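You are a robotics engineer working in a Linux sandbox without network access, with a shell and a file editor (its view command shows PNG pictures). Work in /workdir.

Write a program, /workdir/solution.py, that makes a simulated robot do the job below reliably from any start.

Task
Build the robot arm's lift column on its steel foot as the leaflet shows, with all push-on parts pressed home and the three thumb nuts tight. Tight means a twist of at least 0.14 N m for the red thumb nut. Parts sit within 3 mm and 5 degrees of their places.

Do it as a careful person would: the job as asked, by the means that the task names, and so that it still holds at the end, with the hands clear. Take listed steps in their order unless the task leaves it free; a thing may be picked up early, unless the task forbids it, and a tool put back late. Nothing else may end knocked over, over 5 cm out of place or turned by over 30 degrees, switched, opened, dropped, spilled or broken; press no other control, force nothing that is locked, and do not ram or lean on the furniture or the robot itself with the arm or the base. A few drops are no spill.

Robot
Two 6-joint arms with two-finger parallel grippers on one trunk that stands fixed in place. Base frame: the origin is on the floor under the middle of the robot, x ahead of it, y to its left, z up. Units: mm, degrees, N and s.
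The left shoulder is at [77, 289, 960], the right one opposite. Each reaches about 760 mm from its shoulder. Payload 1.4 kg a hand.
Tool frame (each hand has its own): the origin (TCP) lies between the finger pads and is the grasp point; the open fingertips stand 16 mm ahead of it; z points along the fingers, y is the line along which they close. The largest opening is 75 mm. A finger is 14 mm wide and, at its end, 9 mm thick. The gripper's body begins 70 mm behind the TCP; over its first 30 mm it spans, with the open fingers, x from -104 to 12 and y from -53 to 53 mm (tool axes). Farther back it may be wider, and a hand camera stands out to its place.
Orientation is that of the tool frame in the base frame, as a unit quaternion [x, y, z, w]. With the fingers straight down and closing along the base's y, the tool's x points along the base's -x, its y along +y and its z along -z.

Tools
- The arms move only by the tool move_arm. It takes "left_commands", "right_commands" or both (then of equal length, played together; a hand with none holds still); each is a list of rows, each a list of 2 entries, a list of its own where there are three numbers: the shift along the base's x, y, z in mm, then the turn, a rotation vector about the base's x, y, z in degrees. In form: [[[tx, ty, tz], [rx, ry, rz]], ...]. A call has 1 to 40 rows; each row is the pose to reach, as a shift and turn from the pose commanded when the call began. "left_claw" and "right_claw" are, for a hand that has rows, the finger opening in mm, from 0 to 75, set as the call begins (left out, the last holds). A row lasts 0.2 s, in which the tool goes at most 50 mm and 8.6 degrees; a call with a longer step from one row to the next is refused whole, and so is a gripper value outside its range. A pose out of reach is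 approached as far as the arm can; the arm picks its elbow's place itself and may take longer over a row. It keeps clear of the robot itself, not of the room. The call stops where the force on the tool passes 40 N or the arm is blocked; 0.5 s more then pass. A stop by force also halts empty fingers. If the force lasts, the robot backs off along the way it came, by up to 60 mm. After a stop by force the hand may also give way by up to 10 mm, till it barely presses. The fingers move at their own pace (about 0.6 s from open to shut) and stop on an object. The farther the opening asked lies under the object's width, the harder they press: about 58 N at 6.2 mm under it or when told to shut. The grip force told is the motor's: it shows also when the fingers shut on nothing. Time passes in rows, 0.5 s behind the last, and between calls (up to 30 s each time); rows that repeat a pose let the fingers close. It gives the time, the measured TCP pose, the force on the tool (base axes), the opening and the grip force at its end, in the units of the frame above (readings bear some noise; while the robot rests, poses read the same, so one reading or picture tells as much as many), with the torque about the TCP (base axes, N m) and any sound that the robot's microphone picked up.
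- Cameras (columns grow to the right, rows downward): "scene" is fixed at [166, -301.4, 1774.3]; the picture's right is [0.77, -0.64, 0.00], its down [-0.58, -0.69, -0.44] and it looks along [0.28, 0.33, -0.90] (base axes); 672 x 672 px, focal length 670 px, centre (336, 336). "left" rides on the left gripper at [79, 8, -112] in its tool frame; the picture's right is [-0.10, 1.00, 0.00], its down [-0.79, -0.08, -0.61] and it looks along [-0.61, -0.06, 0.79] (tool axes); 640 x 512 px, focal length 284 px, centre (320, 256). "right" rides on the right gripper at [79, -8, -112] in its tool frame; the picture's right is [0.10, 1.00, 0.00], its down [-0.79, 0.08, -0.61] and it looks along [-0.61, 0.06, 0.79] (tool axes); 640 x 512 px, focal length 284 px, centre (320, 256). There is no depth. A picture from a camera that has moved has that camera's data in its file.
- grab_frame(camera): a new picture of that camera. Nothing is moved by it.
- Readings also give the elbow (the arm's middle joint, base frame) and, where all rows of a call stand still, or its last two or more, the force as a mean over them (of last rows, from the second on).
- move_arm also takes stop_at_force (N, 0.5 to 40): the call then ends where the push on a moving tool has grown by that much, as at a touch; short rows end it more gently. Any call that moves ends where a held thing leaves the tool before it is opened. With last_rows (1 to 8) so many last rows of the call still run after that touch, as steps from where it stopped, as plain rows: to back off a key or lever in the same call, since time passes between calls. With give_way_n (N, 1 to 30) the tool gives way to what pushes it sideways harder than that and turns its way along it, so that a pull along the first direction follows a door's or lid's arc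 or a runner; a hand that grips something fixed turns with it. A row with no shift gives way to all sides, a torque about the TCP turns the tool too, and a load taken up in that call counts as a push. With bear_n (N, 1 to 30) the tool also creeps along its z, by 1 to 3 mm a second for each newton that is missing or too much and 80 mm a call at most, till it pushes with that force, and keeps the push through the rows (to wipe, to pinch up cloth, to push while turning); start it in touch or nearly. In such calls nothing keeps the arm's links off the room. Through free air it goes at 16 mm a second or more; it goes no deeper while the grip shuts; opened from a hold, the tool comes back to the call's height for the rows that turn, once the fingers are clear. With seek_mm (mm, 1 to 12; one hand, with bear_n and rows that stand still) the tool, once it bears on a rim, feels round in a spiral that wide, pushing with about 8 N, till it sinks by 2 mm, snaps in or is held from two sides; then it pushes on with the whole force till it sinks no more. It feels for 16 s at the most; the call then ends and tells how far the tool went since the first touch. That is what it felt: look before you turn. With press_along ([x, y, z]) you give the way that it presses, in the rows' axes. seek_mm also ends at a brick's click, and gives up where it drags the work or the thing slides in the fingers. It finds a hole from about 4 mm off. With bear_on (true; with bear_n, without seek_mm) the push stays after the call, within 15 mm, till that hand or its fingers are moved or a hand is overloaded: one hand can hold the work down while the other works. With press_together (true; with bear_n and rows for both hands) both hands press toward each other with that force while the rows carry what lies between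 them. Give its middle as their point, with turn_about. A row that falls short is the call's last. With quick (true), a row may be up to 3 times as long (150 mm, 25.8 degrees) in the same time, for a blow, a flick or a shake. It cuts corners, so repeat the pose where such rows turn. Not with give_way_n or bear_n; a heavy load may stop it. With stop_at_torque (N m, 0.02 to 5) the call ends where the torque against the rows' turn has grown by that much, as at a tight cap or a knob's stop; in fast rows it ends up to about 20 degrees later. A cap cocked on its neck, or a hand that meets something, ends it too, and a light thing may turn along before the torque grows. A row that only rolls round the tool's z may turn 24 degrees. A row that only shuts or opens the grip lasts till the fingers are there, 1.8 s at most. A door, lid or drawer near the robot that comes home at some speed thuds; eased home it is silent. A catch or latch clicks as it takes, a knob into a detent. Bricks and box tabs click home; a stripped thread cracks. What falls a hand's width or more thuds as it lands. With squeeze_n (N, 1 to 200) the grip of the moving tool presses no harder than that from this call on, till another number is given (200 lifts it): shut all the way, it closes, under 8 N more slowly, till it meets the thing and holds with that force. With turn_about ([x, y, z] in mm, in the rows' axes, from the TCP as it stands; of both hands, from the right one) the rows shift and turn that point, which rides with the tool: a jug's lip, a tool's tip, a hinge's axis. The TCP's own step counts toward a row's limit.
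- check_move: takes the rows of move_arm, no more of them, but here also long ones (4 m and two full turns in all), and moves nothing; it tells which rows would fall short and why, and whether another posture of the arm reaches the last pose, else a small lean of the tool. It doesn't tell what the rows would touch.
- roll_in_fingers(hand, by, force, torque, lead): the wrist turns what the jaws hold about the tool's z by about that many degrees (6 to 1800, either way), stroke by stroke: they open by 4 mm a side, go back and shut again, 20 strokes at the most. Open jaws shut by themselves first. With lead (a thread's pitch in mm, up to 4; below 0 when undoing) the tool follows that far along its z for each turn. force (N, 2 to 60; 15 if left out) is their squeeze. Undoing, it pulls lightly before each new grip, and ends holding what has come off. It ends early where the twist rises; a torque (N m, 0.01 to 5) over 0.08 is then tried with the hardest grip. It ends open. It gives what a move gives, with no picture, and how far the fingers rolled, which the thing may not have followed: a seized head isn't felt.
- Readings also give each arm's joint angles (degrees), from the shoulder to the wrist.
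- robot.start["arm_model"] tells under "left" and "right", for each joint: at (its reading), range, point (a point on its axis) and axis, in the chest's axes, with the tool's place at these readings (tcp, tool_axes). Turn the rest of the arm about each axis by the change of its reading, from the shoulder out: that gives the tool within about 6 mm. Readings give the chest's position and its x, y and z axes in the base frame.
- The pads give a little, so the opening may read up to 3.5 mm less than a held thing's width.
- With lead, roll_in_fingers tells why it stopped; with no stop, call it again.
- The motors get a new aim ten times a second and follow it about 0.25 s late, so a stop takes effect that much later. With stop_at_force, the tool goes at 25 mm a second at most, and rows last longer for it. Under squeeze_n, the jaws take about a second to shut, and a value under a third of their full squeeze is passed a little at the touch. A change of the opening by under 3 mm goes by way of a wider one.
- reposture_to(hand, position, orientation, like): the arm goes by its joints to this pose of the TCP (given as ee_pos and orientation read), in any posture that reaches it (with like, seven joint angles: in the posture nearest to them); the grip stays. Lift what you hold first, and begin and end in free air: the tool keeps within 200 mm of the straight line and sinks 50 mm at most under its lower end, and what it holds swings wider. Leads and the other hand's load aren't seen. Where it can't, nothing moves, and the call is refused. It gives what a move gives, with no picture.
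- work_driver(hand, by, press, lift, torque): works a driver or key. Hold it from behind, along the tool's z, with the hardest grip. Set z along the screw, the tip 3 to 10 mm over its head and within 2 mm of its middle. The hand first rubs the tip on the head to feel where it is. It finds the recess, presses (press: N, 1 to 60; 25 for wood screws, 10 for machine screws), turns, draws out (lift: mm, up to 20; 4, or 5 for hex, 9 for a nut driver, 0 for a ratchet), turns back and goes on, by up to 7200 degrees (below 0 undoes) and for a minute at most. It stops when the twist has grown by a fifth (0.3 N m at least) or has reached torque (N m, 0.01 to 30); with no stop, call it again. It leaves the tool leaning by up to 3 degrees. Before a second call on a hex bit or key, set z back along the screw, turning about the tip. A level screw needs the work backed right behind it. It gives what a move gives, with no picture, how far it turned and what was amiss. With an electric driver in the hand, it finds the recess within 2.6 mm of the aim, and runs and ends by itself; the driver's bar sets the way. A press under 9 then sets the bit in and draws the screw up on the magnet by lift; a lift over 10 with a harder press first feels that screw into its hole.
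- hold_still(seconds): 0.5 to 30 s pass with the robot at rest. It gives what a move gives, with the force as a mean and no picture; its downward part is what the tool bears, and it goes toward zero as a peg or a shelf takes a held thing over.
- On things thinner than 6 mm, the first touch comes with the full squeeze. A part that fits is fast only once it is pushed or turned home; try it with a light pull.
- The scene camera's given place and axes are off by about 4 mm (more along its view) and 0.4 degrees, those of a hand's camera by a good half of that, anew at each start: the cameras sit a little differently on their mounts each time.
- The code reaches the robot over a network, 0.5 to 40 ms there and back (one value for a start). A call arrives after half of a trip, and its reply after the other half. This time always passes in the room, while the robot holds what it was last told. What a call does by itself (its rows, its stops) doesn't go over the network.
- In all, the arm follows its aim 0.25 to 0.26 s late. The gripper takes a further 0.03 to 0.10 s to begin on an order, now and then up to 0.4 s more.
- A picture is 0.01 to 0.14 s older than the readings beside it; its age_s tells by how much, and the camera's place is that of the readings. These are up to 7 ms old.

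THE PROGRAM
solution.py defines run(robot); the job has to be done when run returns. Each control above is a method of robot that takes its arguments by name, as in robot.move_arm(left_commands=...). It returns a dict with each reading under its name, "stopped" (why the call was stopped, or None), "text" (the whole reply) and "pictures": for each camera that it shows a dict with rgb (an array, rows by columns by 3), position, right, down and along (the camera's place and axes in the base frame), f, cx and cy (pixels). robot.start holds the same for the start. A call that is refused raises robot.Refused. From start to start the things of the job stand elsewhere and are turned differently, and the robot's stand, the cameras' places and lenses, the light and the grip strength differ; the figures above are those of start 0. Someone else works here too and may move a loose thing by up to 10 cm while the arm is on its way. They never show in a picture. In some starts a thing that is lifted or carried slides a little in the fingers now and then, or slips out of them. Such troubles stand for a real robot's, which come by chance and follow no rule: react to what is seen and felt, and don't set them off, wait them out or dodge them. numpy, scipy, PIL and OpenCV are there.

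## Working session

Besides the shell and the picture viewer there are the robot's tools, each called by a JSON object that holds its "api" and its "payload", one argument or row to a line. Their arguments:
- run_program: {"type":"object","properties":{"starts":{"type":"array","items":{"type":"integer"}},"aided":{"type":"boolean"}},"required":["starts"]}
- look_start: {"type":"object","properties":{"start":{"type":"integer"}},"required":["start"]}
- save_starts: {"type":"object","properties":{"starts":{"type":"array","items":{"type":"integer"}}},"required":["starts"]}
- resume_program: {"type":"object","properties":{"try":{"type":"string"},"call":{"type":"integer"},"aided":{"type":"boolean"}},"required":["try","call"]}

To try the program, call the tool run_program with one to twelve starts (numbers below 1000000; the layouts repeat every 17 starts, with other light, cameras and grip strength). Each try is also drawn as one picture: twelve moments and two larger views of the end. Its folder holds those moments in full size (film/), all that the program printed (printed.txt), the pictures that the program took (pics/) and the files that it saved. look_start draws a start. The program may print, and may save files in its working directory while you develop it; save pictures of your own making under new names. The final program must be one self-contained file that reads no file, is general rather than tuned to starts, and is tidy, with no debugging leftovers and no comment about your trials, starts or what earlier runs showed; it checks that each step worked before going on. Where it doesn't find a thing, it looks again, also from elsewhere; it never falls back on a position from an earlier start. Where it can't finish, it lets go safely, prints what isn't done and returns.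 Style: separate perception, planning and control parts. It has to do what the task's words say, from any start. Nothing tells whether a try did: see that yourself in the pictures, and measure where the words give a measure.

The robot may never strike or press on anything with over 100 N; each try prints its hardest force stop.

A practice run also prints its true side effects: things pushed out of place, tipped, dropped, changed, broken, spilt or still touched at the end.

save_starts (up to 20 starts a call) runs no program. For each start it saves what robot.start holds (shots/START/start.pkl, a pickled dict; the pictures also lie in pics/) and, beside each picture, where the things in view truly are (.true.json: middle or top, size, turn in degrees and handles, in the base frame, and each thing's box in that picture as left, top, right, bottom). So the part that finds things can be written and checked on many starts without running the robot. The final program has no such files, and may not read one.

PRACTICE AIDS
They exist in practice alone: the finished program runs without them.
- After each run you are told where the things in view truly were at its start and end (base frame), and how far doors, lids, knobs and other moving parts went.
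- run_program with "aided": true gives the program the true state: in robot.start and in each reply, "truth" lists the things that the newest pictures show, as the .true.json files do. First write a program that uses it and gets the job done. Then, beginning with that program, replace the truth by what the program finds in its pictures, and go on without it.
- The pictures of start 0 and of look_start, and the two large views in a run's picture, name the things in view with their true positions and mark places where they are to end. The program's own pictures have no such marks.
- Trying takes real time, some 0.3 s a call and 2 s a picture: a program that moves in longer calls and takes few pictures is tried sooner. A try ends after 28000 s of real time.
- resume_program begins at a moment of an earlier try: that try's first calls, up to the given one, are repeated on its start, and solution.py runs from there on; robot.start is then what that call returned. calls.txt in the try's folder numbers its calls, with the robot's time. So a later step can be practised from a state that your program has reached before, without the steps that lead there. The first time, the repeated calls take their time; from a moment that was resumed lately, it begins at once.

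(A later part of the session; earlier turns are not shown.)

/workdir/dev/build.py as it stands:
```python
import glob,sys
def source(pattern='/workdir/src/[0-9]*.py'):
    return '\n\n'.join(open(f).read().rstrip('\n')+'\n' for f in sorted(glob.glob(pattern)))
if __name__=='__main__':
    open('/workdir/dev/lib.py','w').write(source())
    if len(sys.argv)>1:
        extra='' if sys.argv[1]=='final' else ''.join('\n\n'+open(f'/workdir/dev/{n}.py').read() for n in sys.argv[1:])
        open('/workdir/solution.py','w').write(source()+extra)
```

```bash
cd /workdir; cat src/70_arm.py src/75_hands.py src/80_survey.py
```

```text
# ======================================================================================
# Control: the arms
# ======================================================================================

class Trouble(Exception):
    """A step didn't go as planned; it may be tried again."""


class Arm:
    """One arm. The robot reads and takes poses as its motors have them; this class converts
    between those and true poses by the calibrated errors."""

    def __init__(self, robot, name):
        self.robot, self.name, self.side = robot, name, SIDES[name]
        self.errors = np.zeros(len(ARM_ERROR_SPREAD))
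        self.reply = robot.start
        self.aim = self.read_pose
        self.play = 0
        self.load = None
        self.sounds = []
        picture = robot.start["pictures"][name]
        self.read_mounts = [inv(self.read_pose) @ camera_pose(picture)]
        self.seen_mount = fit_mount(picture, self.read_mounts[0], round(self.opening))[0]

    def reading(self, what):
        return np.array(self.reply[f"{self.name}_{what}"])

    @property
    def read_pose(self):
        return pose(self.reading("ee_pos"), Rotation.from_quat(self.reading("orientation")).as_matrix())

    @property
    def opening(self):
        return float(self.reading("grip_width"))

    @property
    def pose(self):
        return self.true_pose(inverse(self.side, self.read_pose)[0], self.play, self.errors)

    @property
    def posture(self):
        return inverse(self.side, self.pose)[0]

    @property
    def cargo(self):
        """Points all over what the hand holds, tool frame."""
        return None if self.load is None else apply(self.load[1], self.load[0].surface)

    def mount(self, errors=None):
        return nudge(self.seen_mount, (self.errors if errors is None else errors)[..., 12:])

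    def base_error(self, errors):
        base = pose(shoulder(self.side))
        return nudge(base, errors[..., 6:12]) @ inv(base)

    def true_pose(self, motors, play, errors):
        links = motors + errors[..., :6] + sag(self.side, motors) - [BASE_PLAY * play, 0, 0, 0, 0, 0]
        return self.base_error(errors) @ forward(self.side, links)

    def motors_for(self, T):
        links, slack = inverse(self.side, inv(self.base_error(self.errors)) @ T)
        motors = links - self.errors[:6] - sag(self.side, links)
        return motors, np.minimum(slack + 5, inverse(self.side, forward(self.side, motors))[1])

    def solve(self, T):
        """The postures for true poses, as the planner sees them, and the slack left at each."""
        q, slack = inverse(self.side, T)
        return q, np.minimum(slack + 1.5, self.motors_for(T)[1])

    def take(self, reply):
        """Notes the reply to a call. Tells why the call was cut short, if it was."""
        self.reply = reply
        self.sounds += [str(value) for key, value in reply.items() if value and ("sound" in key or "heard" in key)]
        short = [str(value) for key, value in reply.items() if "out of reach" in key]
        if reply["stopped"] or short:
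            self.aim = self.read_pose
            return reply["stopped"] or short[0]
        return None

    def send(self, aims, claw=None, **options):
        """Runs through poses as the motors have them."""
        if claw is not None:
            options[f"{self.name}_claw"] = float(np.clip(claw, 0, OPEN))
        while len(aims):
            turns = turn_vector(aims[:40, :3, :3] @ self.aim[:3, :3].T)
            n = max(1, np.argmax(np.r_[np.linalg.norm(turns, axis=1), 180] > 165))
            rows = np.stack([aims[:n, :3, 3] - self.aim[:3, 3], turns[:n]], 1)
            self.aim, aims = aims[n - 1], aims[n:]
            cut = self.take(self.robot.move_arm(**{f"{self.name}_commands": rows.round(3).tolist()}, **options))
            if cut:
                return cut
        return None

    def run(self, poses, pace=35.0, **options):
        """Follows true poses at up to pace mm a row, easing in and out."""
        motors = self.motors_for(poses)[0]
        held = inverse(self.side, self.read_pose)[0][0] - BASE_PLAY * self.play
        for row in motors:
            if abs(row[0] - held) > 0.1:
                self.play, held = np.sign(row[0] - held), row[0]
            row[0] += BASE_PLAY * self.play
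        return self.drive(motors, pace, **options)

    def drive(self, motors, pace, **options):
        """Follows angles of the motors."""
        motors = np.vstack([inverse(self.side, self.aim)[0], motors])
        poses = forward(self.side, motors)
        shifts = np.linalg.norm(np.diff(poses[:, :3, 3], axis=0), axis=1)
        turns = np.linalg.norm(turn_vector(poses[1:, :3, :3] @ np.swapaxes(poses[:-1, :3, :3], 1, 2)), axis=1)
        rows = np.r_[0, np.cumsum(np.maximum(shifts, 5 * turns) / pace + 1e-6)]
        n = int(rows[-1]) + 1
        marks = (np.arange(1, n + 1) if n < 3 else np.r_[np.arange(0.5, n), n]) / n * rows[-1]
        return self.send(forward(self.side, np.stack([np.interp(marks, rows, q) for q in motors.T], 1)), **options)

    def trim(self):
        """In free air, moves the noted aim toward the reading, so that the next move makes up for the sag."""
        lag = gap(self.aim, self.read_pose)
        self.aim = nudge(self.aim, lag * np.interp(np.linalg.norm(lag[:3]), (1, 4), (0.5, 1)))

    def slide(self, T, pace=12.0, **options):
        """Goes straight through free air to the true pose T."""
        cut = self.run(line(self.pose, T), pace, **options)
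        self.trim()
        return cut

    def settle(self, T, within=1.0):
        """Goes to T, and makes up for what the soft joints fell short of it."""
        for _ in range(3):
            self.slide(T, 6)
            error = gap(self.pose, T)
            if np.linalg.norm(error[:3]) < within and np.linalg.norm(error[3:]) < 0.7:
                break

    def bear(self, T, force, **options):
        """From a touch at T, pushes straight down with so many newtons."""
        motors = self.motors_for(T)[0] + [BASE_PLAY * self.play, 0, 0, 0, 0, 0]
        return self.drive(motors + overdrive(self.side, motors, (0, 0, -force)), 8, **options)

    def jaws(self, opening, **options):
        self.send(self.aim[None], opening, **options)

    def look(self):
        picture = self.robot.grab_frame(camera=self.name)["pictures"][self.name]
        view = View(picture, camera_pose(picture))
        view.arm, view.opening, view.play, view.read_camera = self, round(self.opening), self.play, view.camera
        if len(self.read_mounts) < 8:
            self.read_mounts.append(inv(self.read_pose) @ view.camera)
        return self.place_view(view)

    def place_view(self, view):
        """Sets a view's pose by the present calibration."""
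        first = self.read_mounts[0]
        read_mount = nudge(first, np.mean([gap(first, other) for other in self.read_mounts], 0))
        view.joints = inverse(self.side, view.read_camera @ inv(read_mount))[0]
        view.set_tool(self.true_pose(view.joints, view.play, self.errors))
        return view
class Hands:
    """Both arms at the bench: moves that keep clear of what is on it, and of each other."""

    def __init__(self, robot, arms, bench):
        self.robot, self.arms, self.bench = robot, arms, bench

    def partner(self, arm):
        return self.arms[arm is self.arms[0]]

    def terrain(self, arm, without=None):
        other = self.partner(arm)
        hand = hand_points(other.side, round(other.opening))[::3]
        hand = hand if other.load is None else np.vstack([hand, other.cargo])
        return self.bench.terrain(without, arm_points(other.side, other.posture, hand))

    def travel(self, arm, T, opening=None):
        """Takes the tool to T, and sets the opening on the way."""
        terrain, first = self.terrain(arm), arm.opening
        opening = None if opening is None or abs(opening - first) < 1 else opening
        last = first if opening is None else opening
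        widest = max(first, last)
        out = way_out(terrain, arm, arm.pose, first, widest, arm.cargo)
        back = way_out(terrain, arm, T, last, widest, arm.cargo)[::-1]
        between = find_path(terrain, arm.side, out[-1], back[0], widest, arm.cargo)
        if between is None:
            raise Trouble("no free way")
        legs = [(out, 18), (between, 30 if arm.load else 38), (back, 16)]
        for part, claw in [(legs, None)] if opening is None else [(legs[:1], None), (legs[1:], opening)]:
            postures = np.vstack([leg for leg, _ in part])
            if len(postures) > 1:
                pace = np.concatenate([np.full(len(leg), pace) for leg, pace in part])
                cut = arm.run(forward(arm.side, postures), pace, claw=claw)
                arm.trim()
                if cut and np.linalg.norm(gap(arm.pose, forward(arm.side, postures[-1]))[:3]) > 15:
                    raise Trouble(f"the {arm.name} arm was stopped: {cut}")

    def park(self, arm):
        T = tool_at((270, 470 * arm.side, 1020), 39 * arm.side, 10)
        if np.linalg.norm(arm.pose[:3, 3] - T[:3, 3]) > 30:
            self.travel(arm, T, None if arm.load else OPEN)

    def observe(self, arm, kind, part):
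        """Brings the other arm to where it best sees a part; returns that arm, or None."""
        other = self.partner(arm)
        blockers = self.bench.blockers() + [(hand_shape(round(arm.opening), arm.side), arm.pose, 1.0)]
        T = vantage(self.terrain(other), other, kind, part, blockers, (arm.pose @ arm.mount())[:3, 3])
        with suppress(Trouble):
            if T is not None:
                self.travel(other, T)
                return other
        return None
# ======================================================================================
# Control: looking round
# ======================================================================================

OVERVIEW = [(400, 60), (330, 290), (600, 260), (600, 40), (330, -70)]
FOOT_VIEWS = [(45, 45, 280, 12, -15), (20, 25, 260, 12, 10), (-20, 25, 260, 5, -10), (-45, 45, 280, 12, 15), (80, 55, 290, 0, 0)]


class Scout:
    """Finds out where things are, and keeps the arms calibrated by them."""

    def __init__(self, hands):
        self.hands, self.bench, self.views = hands, hands.bench, []

    def look_from(self, arm, T):
        self.hands.park(self.hands.partner(arm))
        self.hands.travel(arm, T, OPEN)
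        return arm.look()

    def look_at(self, target, swing=0, nearest=190, arms=None):
        """A view of target by the nearer arm that can give one, or None."""
        for arm in arms or sorted(self.hands.arms, key=lambda arm: -arm.side * target[1]):
            T = overlook(self.bench.terrain(), arm, np.array(target), nearest, swing)
            if T is not None:
                with suppress(Trouble):
                    return self.look_from(arm, T)
        return None

    def note(self, view, angle=3, reach=9, without=None):
        """Takes the sightings of the foot and of the known things from a view, and calibrates anew."""
        bench = self.bench
        result = match_foot(view, bench.foot, angle, bench.built)
        if result.quality > 0.5 and result.edges > 250:
            sight(view, bench.stand, result.pose)
        for thing in bench.loose:
            others = bench.blockers(thing)
            if thing is not without and view.coarseness(thing.pose) < 1.6 and showing([view], thing.kind, thing.pose, others):
                result = locate(view, thing.kind, thing.pose, reach, 4, others)
                if result.quality > 0.62:
                    sight(view, thing, result.pose)
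        self.views.append(view)

    def calibrate(self):
        calibrate(self.hands.arms, self.views)

    def find_foot(self):
        """Takes an overview from high up, and finds the foot in it."""
        views = []
        for swing in (0, 35, -35):
            fresh = [self.look_at((x, y * arm.side, TABLE), swing, arms=[arm]) for arm in self.hands.arms for x, y in OVERVIEW]
            views += filter(None, fresh)
            for view in filter(None, fresh):
                result = spot_foot(view)
                if result and result.quality > 0.55 and result.edges > 500:
                    self.bench.stand = Thing(STAND, hinge(2, yaw_of(result.pose), (*result.pose[:2, 3], TABLE)))
                    self.bench.built = alone(FOOT)
                    return views
        raise Trouble("the foot can't be found")

    def survey(self):
        bench = self.bench
        overview = self.find_foot()
        for view in overview:
            self.note(view, 8)
        self.calibrate()
        self.map_surroundings(overview)
        wanted = {kind: len(kind.seats) for kind in ORDER}
        doubtful = self.adopt(detect(overview, wanted, bench.bodies(), bench.mat), SURE)
        self.keep_clear(doubtful, wanted)
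        views = list(overview)
        for arm in self.hands.arms[::-1]:
            terrain, bearing = bench.terrain(), bearing_from(arm, bench.foot[:3, 3])
            for swing, *more in FOOT_VIEWS:
                T = viewpoint(arm, bench.foot[:3, 3] + [0, 0, 90], bearing + swing, *more)
                q, slack = arm.solve(T)
                if slack > 4 and arm_room(terrain, arm.side, q, OPEN)[0] > ROOMY:
                    with suppress(Trouble):
                        views.append(self.look_from(arm, T))
                        self.note(views[-1], 4, 14)
            self.calibrate()
        self.gather(wanted, views, doubtful)
        self.map_surroundings(overview)
        bench.fixtures += [(CUP, raised(thing.pose, -SPINDLE.rest)) for thing in bench.loose if thing.kind is SPINDLE]
        for view in views:
            view.fade()

    def map_surroundings(self, views):
        self.bench.mat = find_mat(views)
        leaflet, self.beyond = find_surroundings(views, self.bench.mat)
        self.bench.fixtures, self.bench.unseen = [leaflet], [self.beyond]

    def missing(self, wanted):
        counts = {kind: count - sum(thing.kind is kind for thing in self.bench.loose) for kind, count in wanted.items()}
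        return {kind: count for kind, count in counts.items() if count > 0}

    def adopt(self, things, least):
        """Takes the things of at least this quality as known, and returns the others."""
        for thing in (thing for thing in things if thing.quality >= least):
            self.bench.loose.append(thing)
            for view, T in thing.seen:
                sight(view, thing, T)
        self.calibrate()
        return [thing for thing in things if thing.quality < least]

    def keep_clear(self, doubtful, wanted):
        """Makes the arms keep clear of whatever may be one of the things that aren't known yet."""
        missing, table = self.missing(wanted), pose((0, 0, TABLE))
        self.bench.unseen = [self.beyond] + [(thing.kind.shape, thing.pose) for thing in doubtful]
        self.bench.unseen += [(LOW_THINGS, table)] * bool(missing)
        if SPINDLE in missing and not any(thing.kind is SPINDLE for thing in doubtful):
            self.bench.unseen.append((LOW_THINGS, raised(table, 90)))

    def gather(self, wanted, views, doubtful=(), hints=()):
        """Looks on, from near and from several sides, till so many loose things of each kind are known."""
        bench = self.bench
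        for attempt, (swing, least) in enumerate(((0, 0.72), (45, 0.62), (-45, 0.55), (0, 0.5))):
            missing = self.missing(wanted)
            if not missing:
                break
            self.keep_clear(doubtful, wanted)
            targets = [*hints, *(thing.pose for thing in doubtful)]
            allowed = open_ground(bench.bodies() + [(thing.kind.shape, thing.pose) for thing in doubtful], bench.mat)
            for kind, count in missing.items():
                if views and sum(thing.kind is kind and thing.quality > 0.58 for thing in doubtful) < count:
                    targets += colour_peaks(views, kind, count + 1, allowed)
            if attempt == 2:
                targets += list(pose(grid(*(np.linspace(low + 50, high - 50, 4) for low, high in bench.mat.T), [TABLE])))
            fresh = []
            for T in sorted(targets, key=lambda T: T[1, 3]):
                if not any(view.coarseness(T) < 0.95 for view in showing(fresh, BUSH, T, bench.blockers())):
                    fresh += filter(None, [self.look_at(T[:3, 3], swing)])
            for view in fresh:
                self.note(view, 3, 12)
            self.calibrate()
            views += fresh
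            doubtful = self.adopt(detect(views, missing, bench.bodies(), bench.mat), least)
        self.bench.unseen = [self.beyond]
```

```bash
cd /workdir; cat src/85_fitter.py; cat dev/devkit.py dev/exp7.py dev/dry.py dev/dry_more.py dev/lg.py dev/kv.py
```

```text
# ======================================================================================
# Control: taking parts and putting them on
# ======================================================================================

# Where a part that has met a rim is tried next, in mm from where the pictures put it.
DITHER = np.vstack([np.zeros((2, 3)), ring_points(0.9, 0, 5), ring_points(1.8, 0, 8), ring_points(2.7, 0, 10)])


class Missing(Trouble):
    """A thing isn't where it was."""


class Fitter:
    """Takes parts from the table and fits them to the column."""

    def __init__(self, hands, scout):
        self.hands, self.scout, self.bench = hands, scout, hands.bench

    def pick(self, plan, thing):
        arm, kind, bench = plan.arm, thing.kind, self.bench
        self.hands.park(self.hands.partner(arm))
        part = thing.pose @ hinge(2, plan.pick_turn)
        self.hands.travel(arm, raised(part @ plan.hold, LIFT), pick_opening(plan.grip))
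        view = arm.look()
        found = locate(view, kind, part, 8, 6, bench.blockers(thing))
        log("pick fit", found.quality, gap(part, found.pose)[[0, 1, 2, 5]]); keep("pick", [view], [(kind.name, found.pose)])  #dev
        if found.quality < 0.5:
            raise Missing(thing)
        T = hinge(2, yaw_of(found.pose), found.pose[:3, 3]) @ plan.hold
        if arm.run(raised(T, np.array([LIFT * 0.7, 4])), 10, stop_at_force=12):
            tell(arm, "TOUCH")  #dev
            if arm.pose[2, 3] > T[2, 3] + 6:
                raise Missing(thing)
        arm.trim()
        arm.slide(T, 4)
        hold = inv(found.pose) @ arm.pose
        log("hold", gap(plan.hold, hold))  #dev
        arm.jaws(0)
        tell(arm, "shut")  #dev
        if not -4.5 < arm.opening - plan.grip.width < 2.5 or arm.opening < 2:
            arm.jaws(pick_opening(plan.grip))
            raise Missing(thing)
        bench.loose.remove(thing)
        arm.load = (kind.shape, pose((0, -inv(hold)[1, 3] + inv(plan.hold)[1, 3], 0)) @ inv(hold))
        arm.slide(raised(T, LIFT))

    def set_down(self, plan, thing):
        arm = plan.arm
        T = plan.goal @ inv(arm.load[1])
        self.hands.travel(arm, raised(T, LIFT))
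        arm.slide(raised(T, 6))
        arm.run(line(arm.pose, raised(T, -3)), 2.5, stop_at_force=8)
        tell(arm, "set down")  #dev
        part = arm.pose @ arm.load[1]
        self.bench.loose.append(Thing(thing.kind, hinge(2, yaw_of(part), (*part[:2, 3], TABLE)), relays=thing.relays + 1))
        self.release(arm, pick_opening(plan.grip), raised(T, LIFT))

    def release(self, arm, opening, above):
        arm.jaws(opening)
        arm.load = None
        arm.trim()
        arm.slide(above)

    def sense(self, arm, watcher, kind, focus):
        """Where the held part is, by the hand's own view of it and by the watcher's from aside."""
        bench, views = self.bench, [hand.look() for hand in (arm, watcher) if hand]
        before = [view.tool for view in views]; quality = []  #dev
        for view in views:
            view.blockers += [(hand_shape(views[0].opening, arm.side), views[0].tool, 0.6)] * (view.arm is watcher)
            result = anchor(view, bench, focus, [(kind.shape, views[0].tool @ arm.load[1], 1.5)])
            quality.append(result.quality)  #dev
        expected = views[0].tool @ arm.load[1]
        held = fit_held(views, bench, kind, inv(arm.load[1]), expected)
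        log("anchor", quality, *[(view.tool - T)[:3, 3] for view, T in zip(views, before)], "held", held.quality, gap(expected, held.pose)); keep("sense", views, [(kind.name, held.pose)])  #dev
        if held.quality > 0.25:
            arm.load = (kind.shape, inv(views[0].tool) @ held.pose)
        return views[0].tool @ arm.load[1]

    def align(self, arm, watcher, kind, goal, height):
        """Brings the held part right over its goal, and returns the tool's pose for the goal."""
        focus = (inv(self.bench.foot) @ raised(goal, height))[:3, 3]
        for attempt in range(4):
            seen = self.sense(arm, watcher, kind, focus)
            goal = goal if kind.symmetry else goal @ hinge(2, yaw_of(inv(goal) @ seen))
            off = gap(raised(goal, height), seen)
            log("off", off)  #dev
            T = goal @ inv(seen) @ arm.pose
            if attempt and np.linalg.norm(off[:3]) < 1.5 and np.linalg.norm(off[3:]) < 1.2:
                break
            arm.settle(raised(T, height))
        return T

    def work_down(self, arm, T, level, bottom):
        """Lowers the held part from one height over its goal to another, a little at a time.
        Where it meets a rim, it is lifted and tried beside. Returns the tool's pose for the goal,
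        as that turned out to be, and the height reached."""
        misses = 0
        while misses < len(DITHER):
            tried, target = pose(DITHER[misses]) @ T, max(level - (4 if misses else 7), bottom - 1.5)
            way = [raised(arm.pose, 3), raised(tried, level + 2.5)] if misses else [raised(tried, level)]
            arm.run(np.array([*way, raised(tried, target)]), 3.5, stop_at_force=15)
            height = arm.pose[2, 3] - T[2, 3]
            log(f"{'m' * bool(misses)}{target:.0f}:{height:.1f}", (arm.pose - tried)[:2, 3], arm.reading("contact_force")[2], *arm.sounds, end=";")  #dev
            if height < bottom + 2.5 or arm.sounds:
                return tried, height
            if height < target + 2:
                T, level, misses = tried, target, 0
            else:
                level, misses = height + 0.5, misses + 1
        return T, level

    def press_home(self, arm, T):
        """Presses harder and harder till the part clicks."""
        for force in (5, 10, 15, 20):
            if arm.sounds:
                break
            arm.bear(T, force)
            tell(arm, f"bear {force} at {arm.pose[2, 3] - T[2, 3]:.1f}", T)  #dev
        arm.bear(T, 0)

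    def insert(self, plan, kind, seat):
        arm, goal = plan.arm, plan.goal
        hover = raised(goal, kind.entry + HOVER)
        self.hands.travel(arm, hover @ inv(arm.load[1]))
        watcher = self.hands.observe(arm, kind, raised(goal, kind.entry + 4))
        T = self.align(arm, watcher, kind, goal, kind.entry + 4)
        arm.sounds.clear()
        T, height = self.work_down(arm, T, kind.entry + 3, plan.drop)
        log("")  #dev
        if height < 2.5 and kind.clicks:
            self.press_home(arm, T)
        seen = self.sense(arm, watcher, kind, seat)  #dev
        log("off", gap(goal, seen), "truth", truth_of(self.bench, arm.robot, kind, seat))  #dev
        self.release(arm, plan.grip.width + RELEASE_SPARE, raised(T, min(plan.drop + 25, kind.entry + HOVER)))
        view = arm.look()
        anchor(view, self.bench, seat, [(kind.shape, goal, 1.5)])
        log("seen at", height_on_column(view, self.bench, kind, goal), "truth", truth_of(self.bench, arm.robot, kind, seat)); keep("done", [view], [(kind.name, goal)])  #dev
        self.bench.built.append((kind.shape, inv(self.bench.foot) @ goal))
        if height > plan.drop + 2.5:  #dev
            raise Trouble("stuck")  #dev

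    def fit_part(self, kind, seat):
        bench = self.bench
        for attempt in range(4):
            things = [thing for thing in bench.loose if thing.kind is kind]
            if not things:
                self.scout.gather({kind: 1}, [])
                continue
            plan, thing, direct = plan_transfer(bench, self.hands.arms, things, bench.foot @ pose(seat))
            if not thing:
                raise Trouble("out of reach")
            log("plan", direct, plan.arm.name, "merit", plan.merit, "tilt", plan.tilt, "grip", plan.grip.point, plan.grip.width, "drop", plan.drop, "heading", wrap(yaw_of(plan.goal @ plan.hold) - 180))  #dev
            try:
                self.pick(plan, thing)
            except Missing:
                log("MISSING")  #dev
                bench.loose.remove(thing)
                self.scout.gather({kind: len(things)}, [], hints=[thing.pose])
                continue
            if direct:
                return self.insert(plan, kind, seat)
            self.set_down(plan, thing)
        raise Trouble("too many tries")
import sys, pickle, time, traceback, json
np.set_printoptions(precision=2,suppress=True,linewidth=190)
LEAF=Shape(prisms=[box(t*0.5,200,-215,215,0,t*0.866+12) for t in range(0,300,12)])
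class Spy:
    def __init__(s,robot):
        s.robot=robot; s.start=robot.start; s.Refused=robot.Refused; s.n=0; s.clock=0; s.truth=robot.start.get('truth',[]); s.all=list(s.truth)
    def __getattr__(s,name):
        def call(**kw):
            s.n+=1; r=getattr(s.robot,name)(**kw); s.clock=r.get('clock',s.clock); s.last=r; s.truth=r.get('truth',s.truth); s.all+=r.get('truth',[]) if name=='grab_frame' else []
            return r
        return call
def truth_pose(t,oy=0): return hinge(2,t.get('yaw',0),(*t['centre'][:2],TABLE))@pose([0,oy,0])
def azimuth(side,p): return np.degrees(np.arctan2(p[1]-300*side,p[0]-60))
def draw(view,items,scale=3,crop=None,color=(255,0,255)):
    x0,y0,x1,y1=crop or (0,0,view.rgb.shape[1],view.rgb.shape[0])
    im=cv2.resize(view.rgb[y0:y1,x0:x1],None,fx=scale,fy=scale,interpolation=cv2.INTER_CUBIC)
    for i,(sh,T) in enumerate(items):
        _,uv,_=view.outline(alone(sh),T,[(a,b,0) for a,b in items[:i]+items[i+1:]])
        for u in uv: cv2.circle(im,(int(round(((u[0]-x0+.5)*scale-.5)*8)),int(round(((u[1]-y0+.5)*scale-.5)*8))),5,color if i==0 else (0,255,255),-1,cv2.LINE_AA,3)
    return im
def around(view,p,half):
    u=np.round(view.project(np.array([p],float))[0]).astype(int); h,w=view.rgb.shape[:2]
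    x=int(np.clip(u[0]-half,0,w-2*half)); y=int(np.clip(u[1]-half,0,h-2*half)); return (x,y,x+2*half,y+2*half)
NAMES={'stepper motor':(MOTOR,3.5),'orange carriage':(CARRIAGE,-7),'white top plate':(PLATE,-29),'blue micro servo':(SERVO,0),'limit switch module':(SWITCH,0),'red-sealed ball bearing':(BEARING,0),
 'black bump stop':(STOP,0),'blue shaft coupler':(COUPLER,0),'yellow pinion':(PINION,0),'flanged rod bearing':(BUSH,0),'threaded spindle':(SPINDLE,0),'purple hand wheel':(WHEEL,0),'red thumb nut':(NUT,0)}
KINDS={k.name:k for k in list(globals().values()) if isinstance(k,Kind)}
def truth_add(b,truth):
    for t in truth:
        if t['name'] in NAMES:
            k,oy=NAMES[t['name']]; T=raised(truth_pose(t,oy),4*(k is SPINDLE))
            if t['foot_top_z'][0]<750 and np.linalg.norm(T[:2,3]-b.foot[:2,3])>70 and not any(x.kind is k and np.linalg.norm(x.pose[:2,3]-T[:2,3])<10 for x in b.loose): b.loose.append(Thing(k,T))
def truth_bench(truth,b=None):
    tr={t['name']:t for t in truth}; b=b or Bench(); b.stand=Thing(STAND,truth_pose(tr['column foot'],-5)); b.built=alone(FOOT); sp=tr['threaded spindle']['centre']
    b.unseen=[(LEAF,pose([sp[0]+66,sp[1]+60,TABLE])),(CUP,pose([sp[0],sp[1],TABLE])),(Shape(prisms=[box(0,900,-790,sp[1]-400,0,235)]),pose([0,0,TABLE]))]
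    truth_add(b,truth); b.mat=np.array([[-290,-269],[250,379]])+sp[:2]; return b
import io
class Pk(pickle.Pickler):
    def persistent_id(s,o):
        if isinstance(o,Spy): return ('robot',)
        if isinstance(o,type) and o.__module__==Spy.__module__: return ('class',o.__name__)
        if isinstance(o,Kind): return ('kind',o.name)
        if isinstance(o,Shape):
            for k in KINDS.values():
                if k.shape is o: return ('shape',k.name)
            if o is FOOT: return ('foot',)
def save_state(path,obj):
    with open(path,'wb') as f: Pk(f).dump(obj)
def load_state(path,robot=None):
    class U(pickle.Unpickler):
        def persistent_load(s,p): return globals()[p[1]] if p[0]=='class' else robot if p[0]=='robot' else FOOT if p[0]=='foot' else KINDS[p[1]] if p[0]=='kind' else KINDS[p[1]].shape
    return U(open(path,'rb')).load()
def freeze(v):
    return dict(rgb=v.rgb,f=v.focal,centre=v.centre,camera=v.camera,tool=v.tool,opening=v.opening,side=v.arm.side)
def thaw(d):
    v=View(dict(rgb=d['rgb'],f=d['f'],cx=d['centre'][0]+.5,cy=d['centre'][1]+.5),d['camera'],[(hand_shape(d['opening']),d['tool'],1.2)]); v.tool=d['tool']; v.side=d['side']; v.opening=d['opening']; return v
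def report(b,T,stand,every=False):
    G=stand.pose@inv(b.foot); out=[]; tr=[(x.kind,G@x.pose) for x in b.loose]; ds=[]
    for t in T:
        d=[(np.linalg.norm(P[:2,3]-t.pose[:2,3]),wrap(yaw_of(P)-yaw_of(t.pose),360/max(k.symmetry,1))*bool(k.symmetry)) for k,P in tr if k is t.kind]
        d=min(d) if d else (-1,0); other=[k.name[:6] for k,P in tr if k is not t.kind and np.linalg.norm(P[:2,3]-t.pose[:2,3])<15]
        o=f'{t.kind.name[:4]} {t.quality*100:.0f}'+(f' {d[0]:.0f}' if 0<=d[0]<15 else ' ?' if t.kind in (NUT,WHEEL) and not other else f' FALSE{other}{t.pose[:2,3].round()}')+(f'/{d[1]:.0f}' if abs(d[1])>4 else '')
        if every or t.quality<SURE or 'F' in o or '/' in o: out.append(o)
        if 0<=d[0]<15: ds.append(d[0])
    print('  ',len(T),'; '.join(out),'| err',np.round(np.percentile(ds or [0],(50,100)),1))
    m=[(k.name,P[:2,3].round().tolist()) for k,P in tr if not any(t.kind is k and np.linalg.norm(P[:2,3]-t.pose[:2,3])<15 for t in T)]
    if m: print('   missed:',m)
KEPT=0
def keep(tag,views,items):
    global KEPT
    KEPT+=1
    pickle.dump(dict(tag=tag,views=[freeze(v) for v in views],items=[(n,T) for n,T in items]),open(f'k{KEPT:03d}_{tag}.pkl','wb')); print(f'  k{KEPT}')
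def fmt(x):
    if isinstance(x,(float,np.floating)): return f'{x:.2f}' if abs(x)<2 else f'{x:.1f}'
    if isinstance(x,np.ndarray): return '['+' '.join(f'{v:.1f}' for v in x.ravel())+']'
    if isinstance(x,(tuple,list)): return '('+','.join(map(fmt,x))+')'
    return str(x)
def log(*a,end='\n'): print(' ',*map(fmt,a),end=end)
def tell(arm,tag='',T=None):
    log(tag,f'c{arm.robot.n}',*([] if T is None else ['d',(arm.pose-T)[:2,3]]),'F',arm.reading('contact_force'),'w',arm.opening,str(arm.reply['stopped'] or '')[:50],*arm.sounds)
def truth_of(b,robot,kind,seat=None):
    out=[]; F=[t for t in robot.all if t['name']=='column foot']
    if not F: return out
    foot=truth_pose(F[-1],-5)
    for t in robot.truth:
        if t['name'] in NAMES and NAMES[t['name']][0] is kind and np.linalg.norm(np.array(t['centre'][:2])-foot[:2,3])<85:
            out.append((apply(inv(foot),[truth_pose(t,NAMES[t['name']][1])[:3,3]])[0][:2],np.array(t['foot_top_z'])-TABLE,round(wrap(t['yaw']-F[-1]['yaw'])),t['tilt']))
    return sorted(out,key=lambda o:np.linalg.norm(o[0]-seat[:2]))[:1] if seat else out

def extra(r):
    return {k:str(v)[:200] for k,v in r.items() if v and not k.startswith(('left_','right_','chest','clock','text','pictures','truth','stopped'))}
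STEPS=[(k,s) for k in ORDER for s in k.seats]
def run(robot):
    sys.stdout=open('log.txt','w',buffering=1); robot=Spy(robot)
    cfg=json.load(open('/workdir/dev/cfg.json'))
    try:
        if cfg.get('state'):
            S,robot.n=load_state(cfg['state'],robot); H=S.hands
            for a in H.arms: a.reply=robot.start if 'left_ee_pos' in robot.start else a.reply; a.sounds=[]
        else:
            H=Hands(robot,[Arm(robot,h) for h in SIDES],Bench()); S=Scout(H); S.survey()
            if robot.all: report(truth_bench(robot.all),H.bench.loose,H.bench.stand)
        F=Fitter(H,S)
        for i in range(*cfg['steps']):
            kind,seat=STEPS[i]; save_state(f'state{i}.pkl',(S,robot.n)); print('==',i,kind.name,seat,'call',robot.n,'t',robot.clock,'cpu',round(time.process_time()))
            F.fit_part(kind,seat)
            for v in S.views: v.fade()
        save_state(f'state{i+1}.pkl',(S,robot.n)); print('== end call',robot.n)
    except Exception as e:
        frames=[f for f,_ in traceback.walk_tb(e.__traceback__)]
        print('ERR',repr(e)[:200],' > '.join(f'{f.f_code.co_name}:{n}' for f,n in traceback.walk_tb(e.__traceback__)))
        for v in S.views: v.fade()
        save_state('error.pkl',(S,robot.n,[{k:v for k,v in f.f_locals.items() if isinstance(v,(np.ndarray,float,int,Arm))} for f in frames if f.f_code.co_name=='travel']))
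import lib,sys
from lib import *
src=open('devkit.py').read(); exec(src,lib.__dict__); from lib import *
verbose='-v' in sys.argv; notes=[]
class Fake:
    Refused=ValueError
    def __init__(s,start):
        s.start=start; s.r={k:v for k,v in start.items() if k not in('pictures','truth')}; s.r['stopped']=None; s.n=0; s.width=0; s.all=[]; s.truth=[]; s.rows=0
        s.cmd={h:pose(start[h+'_ee_pos'],Rotation.from_quat(start[h+'_orientation']).as_matrix()) for h in SIDES}
    def move_arm(s,**k):
        s.n+=1
        for h in SIDES:
            if h+'_commands' in k:
                R=np.array([[[0]*3]*2]+k[h+'_commands'],float); s.rows+=len(R)+1.5
                assert np.linalg.norm(np.diff(R[:,0],axis=0),axis=1).max()<=50,'long row'
                M=turn(R[:,1]); d=turn_vector(M[1:]@M[:-1].transpose(0,2,1)); assert np.linalg.norm(d,axis=1).max()<=8.6,'wide row'
                T=s.cmd[h]; s.cmd[h]=T=pose(T[:3,3]+R[-1,0],M[-1]@T[:3,:3])
                s.r[h+'_ee_pos']=T[:3,3]; s.r[h+'_orientation']=Rotation.from_matrix(T[:3,:3]).as_quat()
                if h+'_claw' in k: s.r[h+'_grip_width']=k[h+'_claw'] or s.width
        return dict(s.r)
def log(*a,end=''):
    if verbose: print(*map(fmt,a))
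    if a[0]=='vantage' and a[1]<0.12: notes.append(f'v{a[1]:.2f}')
    if a[0]=='plan': notes.append(('' if a[1] else 'R')+f'{a[2][0]}{a[6]}'+(f' m{a[4]:.0f}' if a[4]<20 and a[1] else '')+(f' d{a[11]}' if a[11] else '')+(' SHAFT' if a[9]==4.6 else ''))
lib.log=log; lib.keep=lib.tell=lambda *a:0
Arm.look=lambda s:None; lib.locate=lambda v,k,T,*a:Fit(T,1,1,0); lib.anchor=lambda *a:0; lib.height_on_column=lambda *a:(0,1)
Fitter.sense=lambda s,arm,*a:arm.pose@arm.load[1]
pick0=Fitter.pick
def pick(s,plan,thing): plan.arm.robot.width=plan.grip.width-1; return pick0(s,plan,thing)
Fitter.pick=pick
exec(open('dry_more.py').read())
def setup(s):
    d=pickle.load(open(f'../shots/{s}/start.pkl','rb')); R=Fake(d); arms=[Arm(R,h) for h in SIDES]
    b=truth_bench(sum((json.load(open(f'../shots/{s}/pics/000_{c}.true.json'))['things'] for c in('scene','left','right')),[]))
    rng=np.random.default_rng(s)
    for k in ORDER:
        while sum(t.kind is k for t in b.loose)<len(k.seats):
            t=Thing(k,pose((*b.foot[:2,3],TABLE))); sp=b.free_spots(t); sp=sp[(sp[:,0]>240)&(sp[:,0]<b.mat[1,0]-150)]; t.pose=pose(sp[rng.integers(len(sp))]); b.loose.append(t)
    H=Hands(R,arms,b); return R,H,Fitter(H,Scout(H))
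if __name__=='__main__':
  lo,hi=map(int,sys.argv[1].split('-'))
  for s in map(int,[a for a in sys.argv[2:] if a!='-v']):
    R,H,F=setup(s); b=H.bench; t0=time.process_time(); print('S',s,end=': ')
    for i,(kind,seat) in enumerate([(k,x) for k in ORDER for x in k.seats][:hi]):
        notes.clear(); n=len(b.built)
        try:
            if i>=lo: F.fit_part(kind,seat)
        except (Trouble,AssertionError) as e:
            notes.append(f'ERR {e} @'+'>'.join(f.f_code.co_name for f,_ in traceback.walk_tb(e.__traceback__))[18:])
            frames=[f for f,_ in traceback.walk_tb(e.__traceback__)]
            for a in H.arms: a.load=None; T=tool_at((270,470*a.side,1020),39*a.side,10); R.cmd[a.name]=a.aim=T; a.jaws(OPEN)
        if len(b.built)==n:
            b.built.append((kind.shape,pose(seat))); same=[t for t in b.loose if t.kind is kind]
            if len(same)>len(kind.seats)-1-kind.seats.index(seat): b.loose.remove(same[0])
        if i>=lo: print(kind.name.split()[-1][:4],*notes,end='; ',flush=True)
    print('| calls',R.n,'t',round(R.rows*0.2),'cpu',round(time.process_time()-t0),flush=True)
import sys,re
lo,hi=(int(sys.argv[2]),int(sys.argv[3])) if len(sys.argv)>3 else (-1,99); on=lo<0; skip=sys.argv[4] if len(sys.argv)>4 else '^$'
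out=''
for l in open(f'/workdir/runs/{sys.argv[1]}/log.txt'):
    l=re.sub(r' +',' ',l.rstrip()).replace('-0.0','0').replace('.0 ',' ').replace('.0]',']')
    m=re.match(r'== (\d+)',l)
    if m: on=lo<=int(m[1])<=hi
    if not on or re.search(skip,l): continue
    out+=l if re.match(r' k\d+$',l) else '\n'+l[:600]
print(out.strip())
from lib import *
from mont import montage
import glob
exec(open('devkit.py').read())
def kept(run,n):
    d=pickle.load(open(glob.glob(f'../runs/{run}/k{n:03d}_*.pkl')[0],'rb')); return [thaw(v) for v in d['views']],[(KINDS[a].shape,T) for a,T in d['items']]
if __name__=='__main__':
    run=sys.argv[1]; half=int(sys.argv[2]); scale=float(sys.argv[3]); over=sys.argv[4]=='o'; ims=[]; lab=[]
    for n in sys.argv[5:]:
        V,items=kept(run,int(n.split(':')[0]))
        for j,v in enumerate(V):
            if ':' in n and j!=int(n.split(':')[1]): continue
            crop=around(v,apply(items[0][1],[(0,0,10)])[0],half) if half else None
            ims.append(draw(v,items if over else [],scale,crop)); lab.append(f'{n}/{j}')
    montage(ims,min(len(ims),max(1,int(1500//ims[0].shape[1]))),'../tmp/a.png',lab)
```

```bash
cd /workdir; sed -i 's/self.sounds += \[str(value) for key, value in reply.items() if value and ("sound" in key or "heard" in key)\]/self.sounds += [str(reply["heard"])] if reply.get("heard") else []/' src/70_arm.py; grep -n "sounds +=" src/70_arm.py; grep -rhn "heard\|sound" runs/01[3-6]*/log.txt | head -5; cd dev; python build.py; timeout 560 python dry.py 0-15 0 2
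```

```text
73:        self.sounds += [str(reply["heard"])] if reply.get("heard") else []
90:  {"right joints allow a turn about the tool's z of": '[110.0, -130.0]', 'the right tool went since the first touch': '[-18.1, 10.9, -63.0]', 'heard': 'snap'}
S 0: moto Rr-18 l60; swit r32; coup l-18; spin r39; stop l45 d60; stop r-26; stop r39 d60; carr l45; bear l51; bear r32; bear r51; serv r39; pini r0; plat l45; bear r24 d3; | calls 366 t 589 cpu 66
S 2: moto Rl8 r60; swit Rr45 l32; coup Rr8 r-21 m16; spin r45; stop l45 d75; stop r45 d30; stop l45 d30; carr ERR out of reach @; bear l60 m13; bear r32; bear r51; serv r39; pini r32; plat l45; bear l39 d3; | calls 348 t 563 cpu 61
```

View /workdir/start0/pics/000_scene.png

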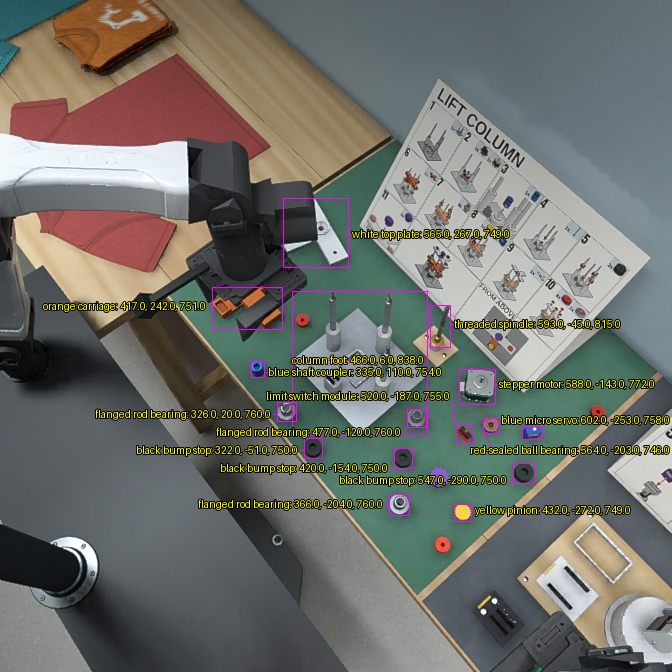

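```bash
cd /workdir/dev; python build.py devkit exp7; cp lib.py lib_dry.py; (nohup python dry.py 0-15 1 3 4 5 6 7 8 9 10 11 12 13 14 15 16 > ../tmp/dry.txt 2>&1 &); rm lib_dry.py
```

```text
(no output)
```

{"api": "run_program", "payload": {
  "starts": [0,1,10],
  "aided": true
}}

```text
start 0: the program ran to its end; ended at 152 s after 58 calls; force stops 0; side effects: none; picture: runs/020_start0/film.png
truly, at the start (base frame, mm): column foot middle [466.0, 6.0, 838.0], turned -88.0 degrees; stepper motor middle [588.0, -143.0, 772.0], turned -139.0 degrees; orange carriage middle [417.0, 242.0, 751.0], turned -90.0 degrees; blue micro servo middle [602.0, -253.0, 758.0], turned -34.0 degrees; white top plate middle [565.0, 267.0, 749.0], turned 76.0 degrees; red-sealed ball bearing middle [564.0, -203.0, 746.0], turned 175.0 degrees; black bump stop middle [322.0, -51.0, 750.0], turned -122.0 degrees; flanged rod bearing middle [477.0, -120.0, 760.0], turned -152.0 degrees; black bump stop middle [420.0, -154.0, 750.0], turned 142.0 degrees; flanged rod bearing middle [366.0, -204.0, 760.0], turned 5.0 degrees; black bump stop middle [547.0, -290.0, 750.0], turned 106.0 degrees; flanged rod bearing middle [326.0, 20.0, 760.0], turned -108.0 degrees; blue shaft coupler middle [335.0, 110.0, 754.0], turned -172.0 degrees; threaded spindle middle [593.0, -45.0, 815.0], turned -90.0 degrees; limit switch module middle [520.0, -187.0, 755.0], turned 90.0 degrees; yellow pinion middle [432.0, -272.0, 749.0], turned 13.0 degrees
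truly, at the end (base frame, mm): column foot middle [466.0, 6.0, 838.0], turned -88.0 degrees; stepper motor middle [359.0, -128.0, 772.0], turned -140.0 degrees; orange carriage middle [417.0, 242.0, 751.0], turned -90.0 degrees; blue micro servo middle [602.0, -253.0, 758.0], turned -34.0 degrees; white top plate middle [565.0, 267.0, 749.0], turned 76.0 degrees; red-sealed ball bearing middle [564.0, -203.0, 746.0], turned 175.0 degrees; black bump stop middle [322.0, -51.0, 750.0], turned -122.0 degrees; flanged rod bearing middle [477.0, -120.0, 760.0], turned -152.0 degrees; black bump stop middle [420.0, -154.0, 750.0], turned 142.0 degrees; flanged rod bearing middle [366.0, -204.0, 760.0], turned 5.0 degrees; black bump stop middle [547.0, -290.0, 750.0], turned 106.0 degrees; flanged rod bearing middle [326.0, 20.0, 760.0], turned -108.0 degrees; blue shaft coupler middle [335.0, 110.0, 754.0], turned -172.0 degrees; threaded spindle middle [593.0, -45.0, 815.0], turned -90.0 degrees; limit switch module middle [520.0, -187.0, 755.0], turned 90.0 degrees; yellow pinion middle [432.0, -272.0, 749.0], turned 13.0 degrees

start 1: the program ran to its end; ended at 286 s after 147 calls; force stops 0; side effects: lift coupler is still touched; picture: runs/020_start1/film.png
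truly, at the start (base frame, mm): column foot middle [352.0, -16.0, 838.0], turned -87.0 degrees; stepper motor middle [503.0, 81.0, 772.0], turned -90.0 degrees; orange carriage middle [316.0, 212.0, 751.0], turned 165.0 degrees; blue micro servo middle [446.0, -290.0, 758.0], turned 83.0 degrees; white top plate middle [481.0, 240.0, 749.0], turned -90.0 degrees; red-sealed ball bearing middle [438.0, -201.0, 746.0], turned 16.0 degrees; black bump stop middle [500.0, -261.0, 750.0], turned -119.0 degrees; flanged rod bearing middle [331.0, -186.0, 760.0], turned 14.0 degrees; black bump stop middle [235.0, 86.0, 750.0], turned 79.0 degrees; flanged rod bearing middle [312.0, -305.0, 760.0], turned -38.0 degrees; black bump stop middle [439.0, -147.0, 750.0], turned 143.0 degrees; flanged rod bearing middle [243.0, -297.0, 760.0], turned 5.0 degrees; blue shaft coupler middle [257.0, -243.0, 754.0], turned -141.0 degrees; threaded spindle middle [493.0, -45.0, 815.0], turned -90.0 degrees; limit switch module middle [239.0, -64.0, 755.0], turned 16.0 degrees; yellow pinion middle [504.0, -203.0, 749.0], turned 81.0 degrees
truly, at the end (base frame, mm): column foot middle [352.0, -16.0, 838.0], turned -87.0 degrees; stepper motor middle [344.0, -17.0, 780.0], turned -87.0 degrees; orange carriage middle [316.0, 212.0, 751.0], turned 165.0 degrees; blue micro servo middle [446.0, -290.0, 758.0], turned 83.0 degrees; white top plate middle [481.0, 240.0, 749.0], turned -90.0 degrees; red-sealed ball bearing middle [438.0, -201.0, 746.0], turned 16.0 degrees; black bump stop middle [500.0, -261.0, 750.0], turned -119.0 degrees; flanged rod bearing middle [331.0, -186.0, 760.0], turned 14.0 degrees; black bump stop middle [235.0, 86.0, 750.0], turned 79.0 degrees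; black bump stop middle [439.0, -147.0, 750.0], turned 143.0 degrees; flanged rod bearing middle [243.0, -297.0, 760.0], turned 5.0 degrees; blue shaft coupler middle [348.0, -17.0, 812.0], turned 23.0 degrees; threaded spindle middle [493.0, -45.0, 815.0], turned -90.0 degrees; limit switch module middle [296.0, -19.0, 811.0], turned -86.0 degrees; yellow pinion middle [504.0, -203.0, 749.0], turned 81.0 degrees; purple hand wheel middle [626.0, -271.0, 752.0], turned -18.0 degrees

start 10: the program ran to its end; ended at 144 s after 55 calls; force stops 0; side effects: none; picture: runs/020_start10/film.png
truly, at the start (base frame, mm): column foot middle [348.0, 10.0, 838.0], turned -90.0 degrees; stepper motor middle [481.0, 181.0, 772.0], turned -96.0 degrees; orange carriage middle [300.0, 227.0, 751.0], turned -79.0 degrees; blue micro servo middle [468.0, 68.0, 758.0], turned 80.0 degrees; white top plate middle [570.0, 306.0, 749.0], turned 4.0 degrees; red-sealed ball bearing middle [516.0, -95.0, 746.0], turned 104.0 degrees; black bump stop middle [422.0, 180.0, 750.0], turned -178.0 degrees; flanged rod bearing middle [429.0, -126.0, 760.0], turned 47.0 degrees; black bump stop middle [364.0, -120.0, 750.0], turned 176.0 degrees; flanged rod bearing middle [408.0, -196.0, 760.0], turned 87.0 degrees; black bump stop middle [518.0, -296.0, 750.0], turned 144.0 degrees; flanged rod bearing middle [280.0, -229.0, 760.0], turned -116.0 degrees; blue shaft coupler middle [310.0, -154.0, 754.0], turned 158.0 degrees; threaded spindle middle [493.0, -45.0, 815.0], turned -90.0 degrees; limit switch module middle [474.0, -203.0, 755.0], turned -8.0 degrees; yellow pinion middle [239.0, -73.0, 749.0], turned 36.0 degrees
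truly, at the end (base frame, mm): column foot middle [348.0, 10.0, 838.0], turned -90.0 degrees; stepper motor middle [262.0, -130.0, 772.0], turned -140.0 degrees; orange carriage middle [300.0, 227.0, 751.0], turned -79.0 degrees; blue micro servo middle [468.0, 68.0, 758.0], turned 80.0 degrees; white top plate middle [570.0, 306.0, 749.0], turned 4.0 degrees; red-sealed ball bearing middle [516.0, -95.0, 746.0], turned 104.0 degrees; black bump stop middle [422.0, 180.0, 750.0], turned -178.0 degrees; flanged rod bearing middle [429.0, -126.0, 760.0], turned 47.0 degrees; black bump stop middle [364.0, -120.0, 750.0], turned 176.0 degrees; flanged rod bearing middle [408.0, -196.0, 760.0], turned 87.0 degrees; black bump stop middle [518.0, -296.0, 750.0], turned 144.0 degrees; flanged rod bearing middle [280.0, -229.0, 760.0], turned -116.0 degrees; blue shaft coupler middle [310.0, -154.0, 754.0], turned 158.0 degrees; threaded spindle middle [493.0, -45.0, 815.0], turned -90.0 degrees; limit switch module middle [474.0, -203.0, 755.0], turned -8.0 degrees; yellow pinion middle [239.0, -73.0, 749.0], turned 36.0 degrees
```

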